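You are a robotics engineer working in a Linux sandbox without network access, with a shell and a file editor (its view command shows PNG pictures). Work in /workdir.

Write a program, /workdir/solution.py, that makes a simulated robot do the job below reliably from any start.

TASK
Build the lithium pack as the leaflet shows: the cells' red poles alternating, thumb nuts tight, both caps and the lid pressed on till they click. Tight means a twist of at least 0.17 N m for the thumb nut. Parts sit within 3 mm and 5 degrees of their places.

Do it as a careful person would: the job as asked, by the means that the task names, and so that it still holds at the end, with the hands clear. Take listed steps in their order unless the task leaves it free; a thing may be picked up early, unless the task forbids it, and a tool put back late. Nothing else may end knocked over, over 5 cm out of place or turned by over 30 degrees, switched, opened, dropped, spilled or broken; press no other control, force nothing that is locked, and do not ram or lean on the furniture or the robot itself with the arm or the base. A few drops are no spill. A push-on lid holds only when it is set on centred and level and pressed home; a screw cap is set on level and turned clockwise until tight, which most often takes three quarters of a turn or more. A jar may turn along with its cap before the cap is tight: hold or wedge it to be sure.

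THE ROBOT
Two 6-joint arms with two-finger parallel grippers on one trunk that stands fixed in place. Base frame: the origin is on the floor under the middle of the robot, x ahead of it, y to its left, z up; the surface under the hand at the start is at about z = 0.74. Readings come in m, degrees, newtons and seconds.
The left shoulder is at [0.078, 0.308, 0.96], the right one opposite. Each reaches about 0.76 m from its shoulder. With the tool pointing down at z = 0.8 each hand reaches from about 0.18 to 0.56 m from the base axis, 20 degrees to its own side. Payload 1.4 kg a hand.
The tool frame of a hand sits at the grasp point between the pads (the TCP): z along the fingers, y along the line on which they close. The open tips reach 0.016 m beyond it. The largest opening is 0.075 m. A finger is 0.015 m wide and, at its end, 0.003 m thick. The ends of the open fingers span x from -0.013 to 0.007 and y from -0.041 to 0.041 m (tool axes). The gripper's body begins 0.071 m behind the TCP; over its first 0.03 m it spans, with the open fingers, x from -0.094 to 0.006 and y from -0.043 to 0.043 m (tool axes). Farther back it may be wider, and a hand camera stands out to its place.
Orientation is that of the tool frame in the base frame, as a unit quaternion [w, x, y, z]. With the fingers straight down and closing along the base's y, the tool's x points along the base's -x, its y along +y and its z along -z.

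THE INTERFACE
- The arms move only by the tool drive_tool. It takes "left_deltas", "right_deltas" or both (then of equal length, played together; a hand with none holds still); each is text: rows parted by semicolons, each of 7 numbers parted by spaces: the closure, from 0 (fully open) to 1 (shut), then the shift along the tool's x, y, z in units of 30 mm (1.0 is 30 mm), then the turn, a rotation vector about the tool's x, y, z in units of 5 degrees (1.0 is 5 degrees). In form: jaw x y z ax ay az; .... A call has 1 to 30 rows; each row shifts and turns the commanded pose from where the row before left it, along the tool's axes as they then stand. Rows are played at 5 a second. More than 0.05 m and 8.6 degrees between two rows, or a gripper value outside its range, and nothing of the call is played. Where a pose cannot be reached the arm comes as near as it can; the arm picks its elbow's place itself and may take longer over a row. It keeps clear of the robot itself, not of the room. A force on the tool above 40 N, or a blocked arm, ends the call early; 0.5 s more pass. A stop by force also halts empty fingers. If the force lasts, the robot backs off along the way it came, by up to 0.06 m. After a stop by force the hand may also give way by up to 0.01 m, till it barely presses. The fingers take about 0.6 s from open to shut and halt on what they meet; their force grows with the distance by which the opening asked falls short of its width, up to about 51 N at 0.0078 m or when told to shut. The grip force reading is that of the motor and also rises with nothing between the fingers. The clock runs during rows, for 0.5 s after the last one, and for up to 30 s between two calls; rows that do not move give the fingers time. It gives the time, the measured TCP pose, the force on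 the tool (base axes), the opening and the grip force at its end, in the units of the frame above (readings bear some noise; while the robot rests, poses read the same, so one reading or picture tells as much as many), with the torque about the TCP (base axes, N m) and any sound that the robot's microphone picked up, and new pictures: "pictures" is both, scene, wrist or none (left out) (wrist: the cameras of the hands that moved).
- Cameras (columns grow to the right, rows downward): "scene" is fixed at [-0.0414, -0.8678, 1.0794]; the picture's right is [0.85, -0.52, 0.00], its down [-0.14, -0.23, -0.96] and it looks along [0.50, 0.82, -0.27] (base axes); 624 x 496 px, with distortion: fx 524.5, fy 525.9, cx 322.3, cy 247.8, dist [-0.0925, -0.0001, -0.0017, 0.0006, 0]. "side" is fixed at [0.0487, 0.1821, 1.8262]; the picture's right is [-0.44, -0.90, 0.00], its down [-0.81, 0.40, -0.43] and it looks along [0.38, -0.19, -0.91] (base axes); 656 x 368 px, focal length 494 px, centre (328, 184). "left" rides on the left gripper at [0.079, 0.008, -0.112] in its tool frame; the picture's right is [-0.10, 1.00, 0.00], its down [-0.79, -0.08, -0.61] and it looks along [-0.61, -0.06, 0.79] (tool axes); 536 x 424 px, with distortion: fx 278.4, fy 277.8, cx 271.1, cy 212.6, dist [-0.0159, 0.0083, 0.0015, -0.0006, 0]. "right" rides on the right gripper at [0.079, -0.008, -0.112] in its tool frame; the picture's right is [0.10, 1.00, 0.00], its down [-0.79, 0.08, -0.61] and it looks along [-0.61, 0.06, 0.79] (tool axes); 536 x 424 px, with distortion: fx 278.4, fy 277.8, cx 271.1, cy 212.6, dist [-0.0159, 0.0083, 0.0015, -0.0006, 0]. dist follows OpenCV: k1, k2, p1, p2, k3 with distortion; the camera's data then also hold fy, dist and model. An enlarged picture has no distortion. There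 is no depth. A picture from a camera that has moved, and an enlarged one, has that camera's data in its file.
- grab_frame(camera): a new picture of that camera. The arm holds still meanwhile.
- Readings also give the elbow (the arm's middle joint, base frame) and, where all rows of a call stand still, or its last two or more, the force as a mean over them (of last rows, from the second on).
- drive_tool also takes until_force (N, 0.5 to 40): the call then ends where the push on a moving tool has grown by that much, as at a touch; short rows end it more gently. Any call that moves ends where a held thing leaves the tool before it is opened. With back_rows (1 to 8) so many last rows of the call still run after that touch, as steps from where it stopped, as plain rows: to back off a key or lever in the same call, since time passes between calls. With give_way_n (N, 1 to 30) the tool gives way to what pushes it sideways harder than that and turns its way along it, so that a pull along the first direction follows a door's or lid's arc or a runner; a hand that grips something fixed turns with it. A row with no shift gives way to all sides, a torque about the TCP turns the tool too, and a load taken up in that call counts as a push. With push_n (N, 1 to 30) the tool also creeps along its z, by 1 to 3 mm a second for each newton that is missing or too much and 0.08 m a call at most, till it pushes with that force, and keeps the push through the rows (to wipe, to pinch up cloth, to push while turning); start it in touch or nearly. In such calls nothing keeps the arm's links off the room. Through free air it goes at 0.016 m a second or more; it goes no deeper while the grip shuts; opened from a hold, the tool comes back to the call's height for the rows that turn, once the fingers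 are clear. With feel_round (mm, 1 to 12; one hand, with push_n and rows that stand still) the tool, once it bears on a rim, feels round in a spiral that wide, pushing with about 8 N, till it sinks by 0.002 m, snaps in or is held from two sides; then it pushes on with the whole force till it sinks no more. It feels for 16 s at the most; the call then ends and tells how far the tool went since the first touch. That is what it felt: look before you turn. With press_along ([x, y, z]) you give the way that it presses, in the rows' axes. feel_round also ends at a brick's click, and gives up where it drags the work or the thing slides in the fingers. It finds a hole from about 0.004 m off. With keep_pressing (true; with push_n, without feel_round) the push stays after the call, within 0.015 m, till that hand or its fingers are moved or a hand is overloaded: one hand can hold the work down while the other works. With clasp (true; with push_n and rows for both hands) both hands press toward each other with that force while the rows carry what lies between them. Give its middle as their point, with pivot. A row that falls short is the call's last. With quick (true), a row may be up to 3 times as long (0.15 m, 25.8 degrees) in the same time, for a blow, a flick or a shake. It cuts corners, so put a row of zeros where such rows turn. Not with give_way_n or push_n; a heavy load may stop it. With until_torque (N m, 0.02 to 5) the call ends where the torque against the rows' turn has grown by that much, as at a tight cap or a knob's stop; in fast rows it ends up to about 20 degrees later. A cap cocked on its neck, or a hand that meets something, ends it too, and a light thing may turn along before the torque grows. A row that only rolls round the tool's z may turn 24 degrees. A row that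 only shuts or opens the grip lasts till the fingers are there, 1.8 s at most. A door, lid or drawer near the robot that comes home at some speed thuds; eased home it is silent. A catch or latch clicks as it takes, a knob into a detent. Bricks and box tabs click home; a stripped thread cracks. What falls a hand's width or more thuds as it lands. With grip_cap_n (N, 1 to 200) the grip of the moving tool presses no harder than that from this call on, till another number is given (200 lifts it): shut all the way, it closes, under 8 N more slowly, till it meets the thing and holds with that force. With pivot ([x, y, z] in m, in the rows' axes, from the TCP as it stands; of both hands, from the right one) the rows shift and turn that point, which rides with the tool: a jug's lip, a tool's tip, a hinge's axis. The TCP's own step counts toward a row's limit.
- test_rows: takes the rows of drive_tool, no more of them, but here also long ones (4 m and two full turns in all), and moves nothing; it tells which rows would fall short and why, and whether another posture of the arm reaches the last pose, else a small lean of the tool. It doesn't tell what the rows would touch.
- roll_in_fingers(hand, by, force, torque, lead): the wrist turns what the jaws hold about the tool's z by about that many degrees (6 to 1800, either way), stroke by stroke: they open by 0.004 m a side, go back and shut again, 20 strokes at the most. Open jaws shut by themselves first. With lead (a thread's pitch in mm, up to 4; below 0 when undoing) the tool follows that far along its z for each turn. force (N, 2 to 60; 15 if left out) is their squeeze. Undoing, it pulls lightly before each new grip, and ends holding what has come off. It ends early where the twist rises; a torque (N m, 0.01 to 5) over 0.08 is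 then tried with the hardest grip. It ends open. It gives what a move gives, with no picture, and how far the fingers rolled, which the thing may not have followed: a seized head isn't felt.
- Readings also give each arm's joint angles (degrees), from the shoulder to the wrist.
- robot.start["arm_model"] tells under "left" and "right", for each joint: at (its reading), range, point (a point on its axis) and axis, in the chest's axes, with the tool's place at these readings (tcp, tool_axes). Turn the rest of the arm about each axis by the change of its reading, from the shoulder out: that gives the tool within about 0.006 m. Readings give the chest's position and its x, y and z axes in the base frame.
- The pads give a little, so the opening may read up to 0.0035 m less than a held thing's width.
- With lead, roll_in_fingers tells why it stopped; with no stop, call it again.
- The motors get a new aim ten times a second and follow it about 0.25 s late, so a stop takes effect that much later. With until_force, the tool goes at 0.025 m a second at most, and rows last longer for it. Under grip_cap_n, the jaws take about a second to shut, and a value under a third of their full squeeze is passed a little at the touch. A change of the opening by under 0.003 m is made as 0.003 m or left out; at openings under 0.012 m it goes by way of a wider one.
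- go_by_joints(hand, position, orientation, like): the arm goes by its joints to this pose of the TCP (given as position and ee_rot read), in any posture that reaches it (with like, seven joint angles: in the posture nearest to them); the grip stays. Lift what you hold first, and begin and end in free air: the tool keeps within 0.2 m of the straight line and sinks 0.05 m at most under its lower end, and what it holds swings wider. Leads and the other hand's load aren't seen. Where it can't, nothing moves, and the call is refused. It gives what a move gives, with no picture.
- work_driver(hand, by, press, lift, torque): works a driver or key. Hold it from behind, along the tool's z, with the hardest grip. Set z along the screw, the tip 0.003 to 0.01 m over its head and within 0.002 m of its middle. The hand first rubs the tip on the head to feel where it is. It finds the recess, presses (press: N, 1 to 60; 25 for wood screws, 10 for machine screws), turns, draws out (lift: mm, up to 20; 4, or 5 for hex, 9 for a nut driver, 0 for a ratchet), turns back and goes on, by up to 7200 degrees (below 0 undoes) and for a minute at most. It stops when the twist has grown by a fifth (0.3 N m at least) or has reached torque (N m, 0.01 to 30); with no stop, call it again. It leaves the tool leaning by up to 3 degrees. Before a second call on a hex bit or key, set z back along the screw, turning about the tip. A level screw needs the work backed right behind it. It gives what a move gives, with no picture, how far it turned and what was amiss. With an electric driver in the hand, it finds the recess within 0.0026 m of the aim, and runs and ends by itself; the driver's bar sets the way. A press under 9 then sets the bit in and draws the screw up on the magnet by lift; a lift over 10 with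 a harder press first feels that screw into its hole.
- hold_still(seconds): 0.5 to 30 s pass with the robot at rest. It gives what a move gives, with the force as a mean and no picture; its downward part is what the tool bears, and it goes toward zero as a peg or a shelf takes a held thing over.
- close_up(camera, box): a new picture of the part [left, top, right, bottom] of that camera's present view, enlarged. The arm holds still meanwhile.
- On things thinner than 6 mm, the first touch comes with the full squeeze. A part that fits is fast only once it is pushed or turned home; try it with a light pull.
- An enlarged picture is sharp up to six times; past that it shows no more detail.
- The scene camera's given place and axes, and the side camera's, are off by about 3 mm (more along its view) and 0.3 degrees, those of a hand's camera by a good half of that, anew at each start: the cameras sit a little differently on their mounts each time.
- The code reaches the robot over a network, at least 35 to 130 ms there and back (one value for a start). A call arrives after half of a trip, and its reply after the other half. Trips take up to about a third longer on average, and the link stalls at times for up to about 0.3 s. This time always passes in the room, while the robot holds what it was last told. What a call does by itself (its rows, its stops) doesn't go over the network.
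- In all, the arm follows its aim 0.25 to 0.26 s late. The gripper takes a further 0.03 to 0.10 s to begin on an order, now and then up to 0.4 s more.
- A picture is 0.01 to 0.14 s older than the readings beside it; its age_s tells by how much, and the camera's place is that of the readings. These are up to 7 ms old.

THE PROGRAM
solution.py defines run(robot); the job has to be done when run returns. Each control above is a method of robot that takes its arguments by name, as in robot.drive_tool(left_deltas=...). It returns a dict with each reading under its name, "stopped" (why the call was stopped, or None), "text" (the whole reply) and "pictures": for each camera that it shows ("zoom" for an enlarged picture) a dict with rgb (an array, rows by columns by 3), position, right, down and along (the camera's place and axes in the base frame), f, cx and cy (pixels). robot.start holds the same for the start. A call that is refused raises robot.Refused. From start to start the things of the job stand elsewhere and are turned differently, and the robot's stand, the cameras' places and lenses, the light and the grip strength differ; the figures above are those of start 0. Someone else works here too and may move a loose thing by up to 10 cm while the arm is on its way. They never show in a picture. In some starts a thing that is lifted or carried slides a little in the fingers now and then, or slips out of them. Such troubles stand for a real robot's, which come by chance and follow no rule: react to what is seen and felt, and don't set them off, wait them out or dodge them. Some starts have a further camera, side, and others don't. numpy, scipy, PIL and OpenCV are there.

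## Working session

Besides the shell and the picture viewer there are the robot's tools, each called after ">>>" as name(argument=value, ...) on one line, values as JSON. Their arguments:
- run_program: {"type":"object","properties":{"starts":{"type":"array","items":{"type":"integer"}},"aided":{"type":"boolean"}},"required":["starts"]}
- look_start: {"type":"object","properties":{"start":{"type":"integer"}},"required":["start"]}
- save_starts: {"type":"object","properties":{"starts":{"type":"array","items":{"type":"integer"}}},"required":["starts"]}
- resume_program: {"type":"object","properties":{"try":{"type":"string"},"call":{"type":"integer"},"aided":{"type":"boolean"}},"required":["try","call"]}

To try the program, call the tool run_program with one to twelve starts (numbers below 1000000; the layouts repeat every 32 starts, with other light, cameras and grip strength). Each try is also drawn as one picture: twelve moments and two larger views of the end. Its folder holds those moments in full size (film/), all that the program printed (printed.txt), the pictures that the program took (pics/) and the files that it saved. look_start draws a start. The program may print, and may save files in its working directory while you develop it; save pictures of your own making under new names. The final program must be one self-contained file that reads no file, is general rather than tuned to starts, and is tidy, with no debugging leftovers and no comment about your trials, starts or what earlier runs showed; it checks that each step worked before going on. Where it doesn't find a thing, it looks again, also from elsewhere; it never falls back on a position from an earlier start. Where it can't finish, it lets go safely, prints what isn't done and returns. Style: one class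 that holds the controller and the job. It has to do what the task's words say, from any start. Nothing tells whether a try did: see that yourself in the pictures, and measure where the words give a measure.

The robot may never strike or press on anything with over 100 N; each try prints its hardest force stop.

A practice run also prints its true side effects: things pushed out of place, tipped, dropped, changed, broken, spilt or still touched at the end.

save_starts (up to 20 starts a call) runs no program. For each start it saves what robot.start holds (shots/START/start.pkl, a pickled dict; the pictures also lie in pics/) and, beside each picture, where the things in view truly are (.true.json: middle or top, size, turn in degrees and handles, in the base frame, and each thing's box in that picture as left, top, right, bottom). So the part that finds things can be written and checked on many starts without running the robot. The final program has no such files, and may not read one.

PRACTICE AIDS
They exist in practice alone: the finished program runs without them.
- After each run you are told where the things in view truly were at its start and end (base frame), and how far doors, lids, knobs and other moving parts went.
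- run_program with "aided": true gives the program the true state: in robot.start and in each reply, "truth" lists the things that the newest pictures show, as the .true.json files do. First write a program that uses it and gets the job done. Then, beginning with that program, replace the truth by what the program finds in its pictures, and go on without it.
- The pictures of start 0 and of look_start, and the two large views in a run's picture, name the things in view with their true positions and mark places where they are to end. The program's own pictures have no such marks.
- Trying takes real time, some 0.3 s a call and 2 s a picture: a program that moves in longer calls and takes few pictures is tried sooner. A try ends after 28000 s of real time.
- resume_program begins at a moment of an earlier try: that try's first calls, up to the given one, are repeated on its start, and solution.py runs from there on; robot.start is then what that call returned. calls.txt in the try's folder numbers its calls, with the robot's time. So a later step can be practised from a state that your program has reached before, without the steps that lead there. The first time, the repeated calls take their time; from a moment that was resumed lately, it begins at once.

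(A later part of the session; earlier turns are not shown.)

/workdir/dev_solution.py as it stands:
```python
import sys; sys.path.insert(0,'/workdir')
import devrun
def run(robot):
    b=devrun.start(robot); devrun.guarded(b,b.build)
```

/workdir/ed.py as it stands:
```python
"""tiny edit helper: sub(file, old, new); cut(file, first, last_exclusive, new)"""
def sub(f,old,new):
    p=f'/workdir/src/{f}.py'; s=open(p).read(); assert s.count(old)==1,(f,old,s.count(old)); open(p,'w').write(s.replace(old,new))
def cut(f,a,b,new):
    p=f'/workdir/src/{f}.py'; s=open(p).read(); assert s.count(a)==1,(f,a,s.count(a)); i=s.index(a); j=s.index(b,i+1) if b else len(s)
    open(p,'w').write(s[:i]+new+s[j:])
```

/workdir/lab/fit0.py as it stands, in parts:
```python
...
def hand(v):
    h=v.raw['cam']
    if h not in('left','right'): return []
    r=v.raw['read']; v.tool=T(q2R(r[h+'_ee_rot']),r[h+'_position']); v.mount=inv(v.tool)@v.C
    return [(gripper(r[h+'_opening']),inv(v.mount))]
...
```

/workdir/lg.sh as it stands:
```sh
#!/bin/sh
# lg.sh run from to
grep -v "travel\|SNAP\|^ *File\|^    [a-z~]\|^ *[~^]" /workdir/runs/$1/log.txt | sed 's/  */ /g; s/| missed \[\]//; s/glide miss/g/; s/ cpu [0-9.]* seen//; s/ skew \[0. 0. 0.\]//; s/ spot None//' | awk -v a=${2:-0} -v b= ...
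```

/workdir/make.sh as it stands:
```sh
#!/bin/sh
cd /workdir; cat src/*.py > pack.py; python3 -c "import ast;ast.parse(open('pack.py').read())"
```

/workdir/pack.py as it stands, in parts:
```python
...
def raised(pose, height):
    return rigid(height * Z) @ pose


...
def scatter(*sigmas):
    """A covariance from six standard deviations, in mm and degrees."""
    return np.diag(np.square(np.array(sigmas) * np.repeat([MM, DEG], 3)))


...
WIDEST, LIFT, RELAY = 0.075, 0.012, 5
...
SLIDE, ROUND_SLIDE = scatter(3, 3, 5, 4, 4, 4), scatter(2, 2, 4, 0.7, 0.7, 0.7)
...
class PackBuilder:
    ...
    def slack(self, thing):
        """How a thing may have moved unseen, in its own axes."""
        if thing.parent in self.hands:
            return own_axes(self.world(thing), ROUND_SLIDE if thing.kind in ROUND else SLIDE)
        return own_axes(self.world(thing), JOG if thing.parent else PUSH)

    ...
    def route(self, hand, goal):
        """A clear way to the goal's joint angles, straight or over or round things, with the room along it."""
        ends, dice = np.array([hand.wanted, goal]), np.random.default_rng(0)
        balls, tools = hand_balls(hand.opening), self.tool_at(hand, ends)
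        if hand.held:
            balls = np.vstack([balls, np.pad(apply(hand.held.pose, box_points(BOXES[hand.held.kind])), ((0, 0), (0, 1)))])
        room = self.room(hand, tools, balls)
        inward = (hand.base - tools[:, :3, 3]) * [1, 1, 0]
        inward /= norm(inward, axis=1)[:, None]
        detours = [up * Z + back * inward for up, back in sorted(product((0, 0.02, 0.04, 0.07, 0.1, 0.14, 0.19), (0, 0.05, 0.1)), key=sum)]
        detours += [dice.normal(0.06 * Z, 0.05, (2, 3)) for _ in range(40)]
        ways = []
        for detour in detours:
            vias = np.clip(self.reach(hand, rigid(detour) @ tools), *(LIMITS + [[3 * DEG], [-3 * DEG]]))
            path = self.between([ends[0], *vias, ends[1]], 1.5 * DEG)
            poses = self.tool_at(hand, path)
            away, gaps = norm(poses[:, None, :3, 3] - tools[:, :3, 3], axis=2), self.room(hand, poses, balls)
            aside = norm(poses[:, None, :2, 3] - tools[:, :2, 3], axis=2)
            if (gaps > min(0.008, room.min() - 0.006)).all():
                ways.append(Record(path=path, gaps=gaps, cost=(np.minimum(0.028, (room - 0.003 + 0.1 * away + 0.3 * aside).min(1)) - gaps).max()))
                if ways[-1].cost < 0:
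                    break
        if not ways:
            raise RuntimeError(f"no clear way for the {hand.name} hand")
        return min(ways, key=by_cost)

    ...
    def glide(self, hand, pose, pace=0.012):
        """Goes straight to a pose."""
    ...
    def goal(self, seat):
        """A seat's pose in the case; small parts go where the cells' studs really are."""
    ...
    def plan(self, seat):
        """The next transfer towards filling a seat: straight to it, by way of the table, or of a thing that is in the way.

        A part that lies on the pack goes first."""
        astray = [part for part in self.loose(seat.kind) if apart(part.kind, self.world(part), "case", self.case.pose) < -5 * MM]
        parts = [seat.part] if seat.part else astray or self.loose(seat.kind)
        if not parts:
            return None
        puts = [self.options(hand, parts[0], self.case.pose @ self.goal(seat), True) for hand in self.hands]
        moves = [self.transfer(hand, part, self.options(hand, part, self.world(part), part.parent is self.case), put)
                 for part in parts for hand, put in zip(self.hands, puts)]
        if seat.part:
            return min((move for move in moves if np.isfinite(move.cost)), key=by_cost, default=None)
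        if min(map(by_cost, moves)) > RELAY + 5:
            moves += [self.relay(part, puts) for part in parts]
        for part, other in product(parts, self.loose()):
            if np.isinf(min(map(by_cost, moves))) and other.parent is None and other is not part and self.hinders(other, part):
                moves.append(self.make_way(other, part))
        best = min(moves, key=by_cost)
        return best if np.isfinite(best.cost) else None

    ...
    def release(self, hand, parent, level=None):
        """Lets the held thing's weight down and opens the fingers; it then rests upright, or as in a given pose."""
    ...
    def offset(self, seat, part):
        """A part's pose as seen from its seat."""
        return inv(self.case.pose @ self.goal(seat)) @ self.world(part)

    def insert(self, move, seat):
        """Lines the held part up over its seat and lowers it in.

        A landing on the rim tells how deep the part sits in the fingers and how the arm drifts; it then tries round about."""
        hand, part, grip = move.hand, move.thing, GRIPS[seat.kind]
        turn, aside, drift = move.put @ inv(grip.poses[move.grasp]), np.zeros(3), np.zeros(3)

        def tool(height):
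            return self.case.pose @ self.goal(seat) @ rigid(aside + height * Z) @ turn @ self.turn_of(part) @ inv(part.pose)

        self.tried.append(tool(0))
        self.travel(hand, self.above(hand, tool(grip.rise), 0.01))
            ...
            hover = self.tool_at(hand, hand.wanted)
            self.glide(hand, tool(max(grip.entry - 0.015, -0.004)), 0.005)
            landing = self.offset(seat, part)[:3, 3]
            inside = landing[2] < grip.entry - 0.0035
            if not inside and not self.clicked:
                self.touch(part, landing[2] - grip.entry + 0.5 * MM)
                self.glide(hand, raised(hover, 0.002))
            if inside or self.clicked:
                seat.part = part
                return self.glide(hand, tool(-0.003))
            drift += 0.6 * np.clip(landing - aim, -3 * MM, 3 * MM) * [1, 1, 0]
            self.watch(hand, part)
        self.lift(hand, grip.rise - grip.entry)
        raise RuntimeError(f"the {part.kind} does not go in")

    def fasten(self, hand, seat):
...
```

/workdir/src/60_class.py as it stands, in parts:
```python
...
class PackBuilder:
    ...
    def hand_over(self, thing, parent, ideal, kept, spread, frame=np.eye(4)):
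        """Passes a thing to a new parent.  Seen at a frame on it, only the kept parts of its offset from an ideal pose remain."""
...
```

```bash
cd /workdir; python3 - <<'E'
from ed import *
sub('80_job','''                seat.part = part
                return self.glide(hand, tool(-0.003))
''','''                seat.part = part
                self.glide(hand, tool(-0.003))
                if self.clicked or self.offset(seat, part)[2, 3] < 0.01:
                    return
                seat.part = None
                self.glide(hand, raised(hover, 0.002))
''')
sub('80_job','''        A landing on the rim tells how deep the part sits in the fingers and how the arm drifts; it then tries round about."""''',
'''        A landing on the rim tells how deep the part sits in the fingers and how the arm drifts.  After that, or if the part
        sticks on its way down, it tries round about."""''')
sub('80_job','''            if hand.held:
                self.release(hand, self.case)
            else:
''','''            if hand.held:
                self.release(hand, self.case)
                self.hand_over(nut, self.case, self.goal(seat), np.array([0, 0, 1, 0, 0, 1]), scatter(1, 1, 0, 0.3, 0.3, 0))
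            else:
''')
sub('75_plan','> RELAY + 5:','> RELAY + 2:')
E
./make.sh; ./lg.sh 041_start159 958 1030 220 | grep -v " g \[" | head -90
```

```text
 961 1547.2 look right lid6 | missed ['rack 1'] 
 961 1547.2 line_up right lid 6 0.0015
 967 1551.3 look right lid6 | missed ['rack 1'] 
 968 1552.8 ! drive_tool {} stopped in row 1 (right hand): the force on the tool passed its limit at 40 N (the readings are from after the stop) []
 968 1552.8 TROUBLE stopped in row 1 (right hand): the force on the tool passed its limit at 40 N (the readings are from after the stop); the commanded pose is now the measured one
 968 1552.8 recover
 968 1552.8 search 
 968 1552.8 fill lid at (0, 0)
 968 1552.8 take [right lid 6 tilt 40 g4 cost 10.5 skew [ 0. 0. 20.] spot [0.565, -0.384]]
 969 1554.5 jaws 50.4 -> 50.3 0.1
 969 1554.5 anchor right
 972 1557.0 look right | missed ['rack 1', 'lid 6'] 
 973 1557.0 forget lid 6
 973 1557.0 look right | missed ['rack 1', 'lid 6'] 
 973 1557.0 forget lid 6
 973 1557.0 TROUBLE the lid is not where it should be
 973 1557.0 recover
 973 1557.0 search lid 6
 973 1557.0 look_at 
 975 1562.2 jaws 75.0 -> 75.1 0.1
 976 1562.2 look right | missed ['rack 1', 'lid 6'] 
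 976 1562.2 look_at 
 978 1564.7 jaws 75.0 -> 75.1 0.1
 980 1564.7 forget lid 6
 980 1564.7 look right rack1 lid6  
 980 1564.7 fill lid at (0, 0)
 980 1564.7 take [right lid 6 tilt 40 g4 cost 15.2 spot [0.569, -0.387]]
 981 1567.2 jaws 28.4 -> 28.1 0.1
 983 1572.7 look right | missed ['lid 6'] 
 984 1572.7 forget lid 6
 984 1572.7 look right | missed ['lid 6'] 
 984 1572.7 forget lid 6
 984 1572.7 TROUBLE the lid is not where it should be
 984 1572.7 recover
 984 1572.7 search lid 6
 984 1572.7 look_at 
 984 1572.7 anchor right
 987 1580.5 jaws 75.0 -> 75.1 0.2
 989 1580.5 forget lid 6
 989 1580.5 look right lid6 | missed ['lid 6'] 
 989 1580.5 look_at 
 991 1583.9 jaws 75.0 -> 75.1 0.0
 992 1583.9 look right | missed ['lid 6'] 
 992 1583.9 look_at 
 994 1587.7 jaws 75.0 -> 75.1 0.0
 995 1587.7 look right | missed ['lid 6'] 
 995 1587.7 look_at 
 997 1591.3 jaws 75.0 -> 75.1 0.1
 999 1591.3 forget lid 6
 999 1591.3 look right rack1 lid6  
 999 1591.3 fill lid at (0, 0)
 999 1591.3 take [right lid 6 tilt 40 g4 cost 17.0 spot [0.577, -0.375]]
1000 1593.8 jaws 28.4 -> 28.1 0.0
1004 1600.4 look right lid6  
1004 1600.4 line_up right lid 6 0.0015
1004 1600.4 anchor right
1013 1607.3 look right lid6  
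1014 1608.5 ! drive_tool {} stopped in row 1 (right hand): the force on the tool passed its limit at 40 N (the readings are from after the stop) []
1014 1608.5 TROUBLE stopped in row 1 (right hand): the force on the tool passed its limit at 40 N (the readings are from after the stop); the commanded pose is now the measured one
1014 1608.5 recover
1014 1608.5 search 
1014 1608.5 fill lid at (0, 0)
1014 1608.5 take [right lid 6 tilt 60 g6 cost 20.2 spot [0.565, -0.376]]
1015 1610.1 jaws 28.4 -> 28.1 0.0
1015 1610.1 anchor right
1018 1612.1 look right lid6  
1018 1612.1 line_up right lid 6 0.0015
1024 1616.4 look right lid6  
1028 1619.2 look right lid6  
1029 1620.6 line_up right lid 6 0.0012
1030 1620.6 look right lid6  
```

```bash
cd /workdir; ./lg.sh 041_start157 392 420 260 | head -50; echo; ./lg.sh 041_start156 146 160 330
```

```text
 392 588.0 look right cell5  
 392 588.0 line_up right cell 5 0.0015
 393 589.4 g [ 2. -1.5 4.4] [-0.1 -0.5 0.4] F [6.5 2.8 1.1] z 155.7
 394 590.2 g [ 1. -1.9 0. ] [-0. 0.1 0.2] F [0.4 0. 0.4] z 151.3
 395 591.0 g [ 0.9 -1.2 -0.3] [0.1 0.1 0.2] F [-1.9 -1.7 0.9] z 151.0
 396 591.0 look right cell5  
 397 592.5 g [-0. -0.9 -0.5] [ 0.2 -0. 0. ] F [-0.8 -0.2 1.6] z 117.8
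 397 592.5 line_up right cell 5 0.0012
 398 592.5 look right cell5  
 399 594.1 jaws 0.0 -> 55.0 49.5
 399 594.1 lift right 0.039
 400 597.6 ! drive_tool {} stopped in row 12 (right hand): the arm was blocked []
 400 597.6 TROUBLE stopped in row 12 (right hand): the arm was blocked; the commanded pose is now the measured one
 400 597.6 recover
 400 597.6 empty right
 401 598.6 set_down [right cell 5 tilt 60 g71 cost 15.9 spot [0.582, -0.19]] True
 401 598.6 anchor right
 404 604.8 look right cell5  in hand [ 0.2 0. 0.1 -0. 0.4 0.3]
 405 606.2 g [0.7 0.4 2.6] [-0.1 0.3 -0.1] F [-0.3 0.7 -4.4] z 8.6
 406 607.4 g [0.7 0.4 3.5] [-0.1 0.3 -0.1] F [-0.4 1.2 -3.9] z -0.5
 406 607.4 release right 
 406 607.4 bear right 0
 408 609.7 jaws 64.0 -> 63.9 0.2
 408 609.7 withdraw right cell 5
 409 611.1 g [-0.7 0.1 -5.1] [-0.1 0.1 0.3] F [-1.1 0.4 -2.8] z 152.7
 410 611.1 look right cell5 rack1  
 410 611.1 forget cell 5
 410 611.1 search cell 5
 410 611.1 look_at 
 412 615.1 jaws 75.0 -> 75.0 0.1
 414 615.1 forget cell 5
 414 615.1 look right nut17 nut16 bar10 lid6 rack1 cell5 | missed ['nut 18'] 
 414 615.1 fill cell at (75, 0)
 414 615.1 take [right cell 5 tilt 30 g4 cost 21.8 spot [0.48, 0.089]]
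 415 618.3 jaws 44.0 -> 43.9 0.1
 417 620.7 look right nut18 nut17 bar10 cell5  
 417 620.7 line_up right cell 5 0.0015
 418 621.9 g [-0. 0.2 2.2] [-0.3 -0.2 0.1] F [1.5 0.8 1.6] z 124.6
 419 621.9 look right nut18 nut17 nut16 bar10 cell5  
 420 623.5 g [0.8 0.2 1.9] [-0.3 -0.1 0.1] F [-1.6 -0.4 0. ] z 91.4
 420 623.5 line_up right cell 5 0.0012

 146 296.8 look left blackcap20 bar11 case0 | missed ['cell 5'] 
 146 296.8 line_up left case 0 0.0015
 147 298.3 g [-0.1 -0. 0.6] [-0.2 0. -0.1] F [-0.1 1.1 1.1] z 90.8
 148 298.3 look left bar11 case0 | missed ['cell 5'] 
 149 299.9 g [-0.1 -0.3 0.8] [-0.1 0. -0.2] F [ 0.7 -2.3 1.7] z 65.0
 149 299.9 line_up left case 0 0.0012
 150 299.9 look left bar11 case0 | missed ['cell 5'] 
 151 301.2 jaws 0.0 -> 7.7 53.9
 152 304.9 ! drive_tool {} None ["left hand out of reach, approached as far as the arm can: row 15 (row 15: the arm would meet the robot's body; short by 0.006 m and 0.0 degrees)"]
 152 304.9 anchor left
 154 305.8 ! drive_tool {} None ["left hand out of reach, approached as far as the arm can: row 1 (row 1: the arm would meet the robot's body; short by 0.008 m and 1.0 degrees)"]
 154 305.8 g [17.4 -1.1 2.3] [-1.3 -0.1 0.7] F [ 3.9 -0.9 1. ] z 2.5
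 154 305.8 anchor left
 156 306.7 ! drive_tool {} None ["left hand out of reach, approached as far as the arm can: row 1 (row 1: the arm would meet the robot's body; short by 0.008 m and 1.0 degrees)"]
 156 306.7 g [17.4 -1.1 2.3] [-1.3 -0.1 0.7] F [ 3.5 -1.3 0.9] z 2.5
 156 306.7 anchor left
 158 307.6 ! drive_tool {} None ["left hand out of reach, approached as far as the arm can: row 1 (row 1: the arm would meet the robot's body; short by 0.008 m and 1.0 degrees)"]
 158 307.6 g [17.3 -1.2 2.3] [-1.3 -0.1 0.7] F [ 4. -0.5 0.4] z 2.5
 158 307.6 anchor left
 160 308.6 ! drive_tool {} None ["left hand out of reach, approached as far as the arm can: row 1 (row 1: the arm would meet the robot's body; short by 0.008 m and 1.0 degrees)"]
 160 308.6 g [17.3 -1.2 2.3] [-1.3 -0.1 0.7] F [ 3.7 -1.6 1. ] z 2.5
 160 308.6 anchor left
```

```bash
cd /workdir; ./lg.sh 041_start159 952 969 200;  ./lg.sh 041_start159 1004 1014 200; ./lg.sh 041_start159 1018 1045 200; python3 top.py 041_start159:967 041_start159:972 041_start159:980 041_start159:1013 041_start159:1018 041_start159:1030; grep -n "^968\|^1014\| 968 \| 1014 " runs/041_start159/calls.txt | cut -c1-400
```

```text
 953 1534.3 jaws 32.0 -> 32.2 0.1
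 953 1534.3 withdraw right black cap 20
 954 1535.5 g [-1. -0.6 -2.1] [-0. -0. 0.] F [5.8 8.6 1.8] z 157.4
 955 1535.5 look right blackcap20 nut18 nut17 nut15 bar11 bar10 cell4 cell3 | missed ['rack 1'] 
 955 1535.5 INSPECT black cap at (75, -25) [ 0.8 0.3 -0. 0.1] True True
 955 1535.5 fill lid at (0, 0)
 955 1535.5 take [right lid 6 tilt 52 g5 cost 15.9 spot [0.58, -0.356]]
 956 1538.2 jaws 28.4 -> 28.1 0.0
 961 1547.2 look right lid6 | missed ['rack 1'] 
 961 1547.2 line_up right lid 6 0.0015
 962 1548.4 g [3. 1.8 8.7] [-1. -0.2 0.8] F [-10.4 -1.7 -2. ] z 140.0
 963 1549.3 g [1.6 1.2 0.9] [-0. -0.2 0.2] F [ 1.2 -0.1 0.1] z 132.1
 964 1550.2 g [ 0.5 -0.1 -2.1] [ 0.1 -0.2 -0.1] F [9.6 1.9 0.5] z 129.2
 967 1551.3 look right lid6 | missed ['rack 1'] 
 968 1552.8 ! drive_tool {} stopped in row 1 (right hand): the force on the tool passed its limit at 40 N (the readings are from after the stop) []
 968 1552.8 TROUBLE stopped in row 1 (right hand): the force on the tool passed its limit at 40 N (the readings are from after the stop); the commanded pose is now the measured one
 968 1552.8 recover
 968 1552.8 search 
 968 1552.8 fill lid at (0, 0)
 968 1552.8 take [right lid 6 tilt 40 g4 cost 10.5 skew [ 0. 0. 20.] spot [0.565, -0.384]]
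 969 1554.5 jaws 50.4 -> 50.3 0.1
 969 1554.5 anchor right
1004 1600.4 look right lid6  
1004 1600.4 line_up right lid 6 0.0015
1004 1600.4 anchor right
1006 1602.6 g [9.2 4.1 5.5] [-2.2 -0. 1.2] F [-10.4 -1.1 -1.7] z 138.1
1007 1603.5 g [ 5.1 0.1 -5. ] [-0.7 -0.2 0.5] F [ 2.6 -1.1 -0.8] z 127.7
1008 1604.3 g [-0.7 -0.3 -4.2] [ 0.3 0.1 -0.3] F [ 5.4 0.4 -1.1] z 128.4
1009 1605.1 g [ 5.2 -0.3 4.8] [-1.3 -0.2 1. ] F [-13.1 -1.8 -3.4] z 137.4
1010 1606.2 g [ 0.5 -0.6 -7.8] [ 0.3 0. -0.2] F [12.6 1. -1.8] z 124.8
1013 1607.3 look right lid6  
1014 1608.5 ! drive_tool {} stopped in row 1 (right hand): the force on the tool passed its limit at 40 N (the readings are from after the stop) []
1014 1608.5 TROUBLE stopped in row 1 (right hand): the force on the tool passed its limit at 40 N (the readings are from after the stop); the commanded pose is now the measured one
1014 1608.5 recover
1014 1608.5 search 
1014 1608.5 fill lid at (0, 0)
1014 1608.5 take [right lid 6 tilt 60 g6 cost 20.2 spot [0.565, -0.376]]
1018 1612.1 look right lid6  
1018 1612.1 line_up right lid 6 0.0015
1019 1613.6 g [-0.2 0.4 -4.7] [ 0.5 0.2 -0.3] F [10. 3. 0.3] z 125.0
1020 1614.4 g [-2. 0.2 -4.4] [ 0.3 -0. -0.9] F [3.7 0. 1.1] z 125.3
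1021 1615.3 g [-0.4 0.4 -0.4] [-0. -0.1 -0. ] F [5.3 1.5 0.9] z 129.4
1024 1616.4 look right lid6  
1025 1617.5 g [ 2.2 -0.1 3.7] [-0.8 -0.2 0.2] F [11.1 4.1 1.4] z 133.5
1026 1618.3 g [ 0.4 -0.6 3.1] [-0.2 -0.2 0.5] F [9.7 4.4 0.6] z 132.9
1027 1619.2 g [-0. -0.3 0.3] [-0.1 0.1 0.1] F [ 6.6 1.8 -0.3] z 130.1
1028 1619.2 look right lid6  
1029 1620.6 g [-0.7 -0.2 1.9] [0.3 0.1 0.1] F [ 3.1 0.7 -0.7] z 104.7
1029 1620.6 line_up right lid 6 0.0012
1030 1620.6 look right lid6  
1031 1621.7 g [ 1.1 0.9 -1.7] [-0.1 -0. -0.2] F [-4.9 -0.8 1.6] z 101.1
1032 1622.5 g [ 0.8 0.5 -1.5] [-0.1 -0.2 -0.2] F [1.9 0. 0.4] z 101.2
1033 1622.5 look right lid6  
1034 1623.8 jaws 0.0 -> 13.7 55.4
1034 1623.8 lift right 0.033
1035 1625.4 g [-0.5 1.3 -6.2] [-0.2 0.2 -0.3] F [-2.4 -0.5 -3.5] z 26.8
1036 1625.4 look right lid6  in hand [-0.6 0.1 -1. -0. -0. 0.1]
1036 1625.4 set_down [right lid 6 tilt 60 g6 cost 20.2 spot [0.565, -0.376]] False
1038 1627.5 look right lid6  in hand [ 4.5 -1.1 1.9 1.3 -1. 1.1]
1039 1628.7 g [-4.5 0.6 -1.4] [ 0.3 0.3 -0. ] F [-1.8 0.5 -1. ] z 4.6
1040 1629.5 g [-2. -0.1 -0.5] [-0.2 0.1 -0.4] F [ 1.8 1.4 -1.1] z 5.5
1041 1630.7 g [1.7 0.1 5.4] [-0.5 -0.3 0.1] F [ 0.2 -0.1 -0.3] z 1.4
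1041 1630.7 release right 
1041 1630.7 bear right 0
1043 1632.8 jaws 28.4 -> 28.5 0.1
1043 1632.8 withdraw right lid 6
1044 1634.2 g [-2.2 0.1 -3.4] [ 0.1 0.1 -0.4] F [-0.2 0.1 -1.5] z 138.7
1045 1634.2 look right lid6  
1045 1634.2 fill lid at (0, 0)
1045 1634.2 take [right lid 6 tilt 20 g2 cost 1.4]
968:968 1552.8 s drive_tool
1014:1014 1608.5 s drive_tool
```

View /workdir/tmp/a.png

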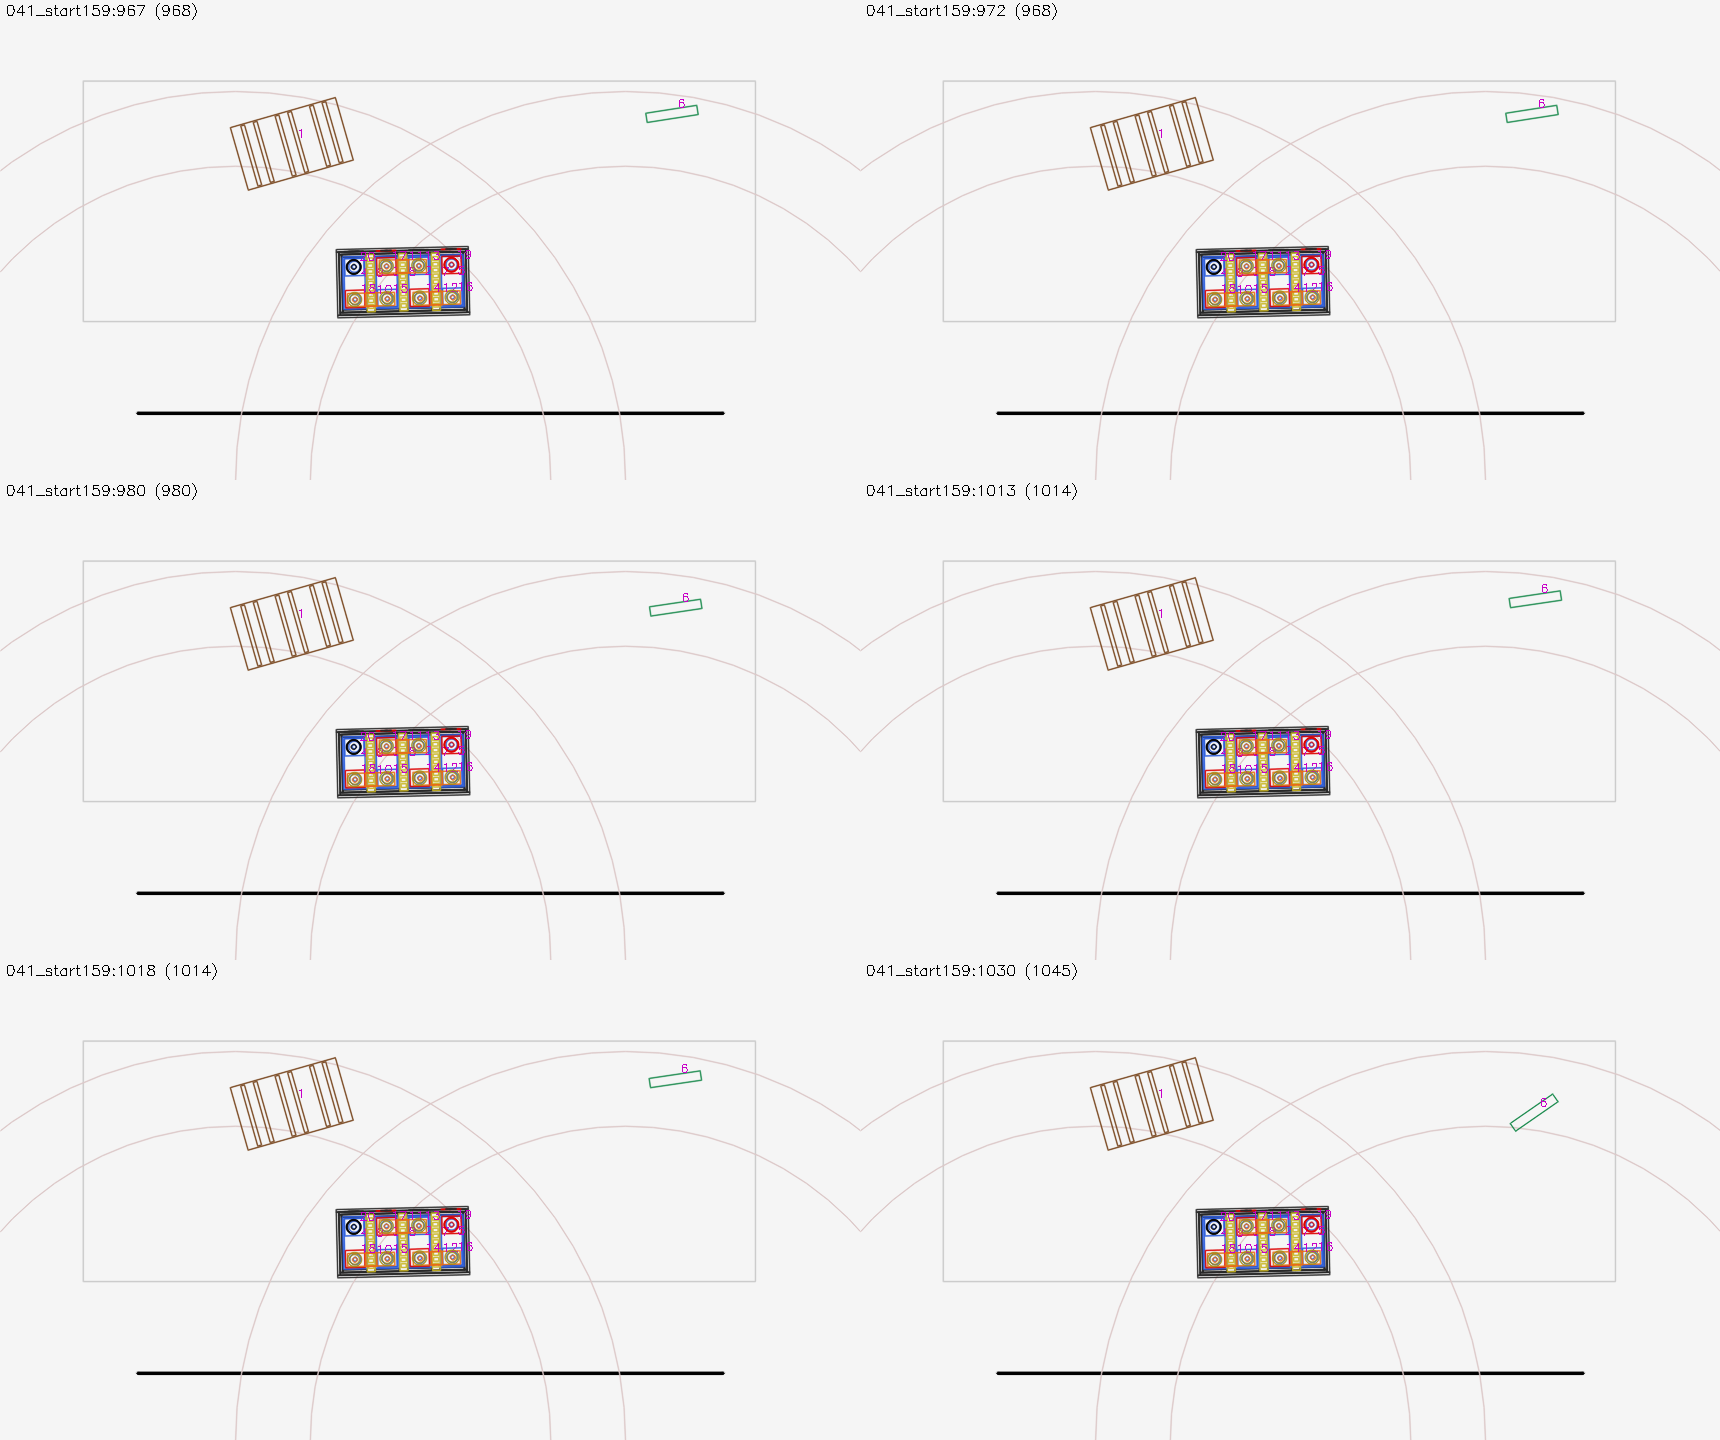

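```bash
cd /workdir; rm -rf src_v8; cp -r src src_v8; python3 -m pyflakes pack.py 2>&1 | head; cp dev_solution.py solution.py
```

```text
python3.13: No module named pyflakes
```

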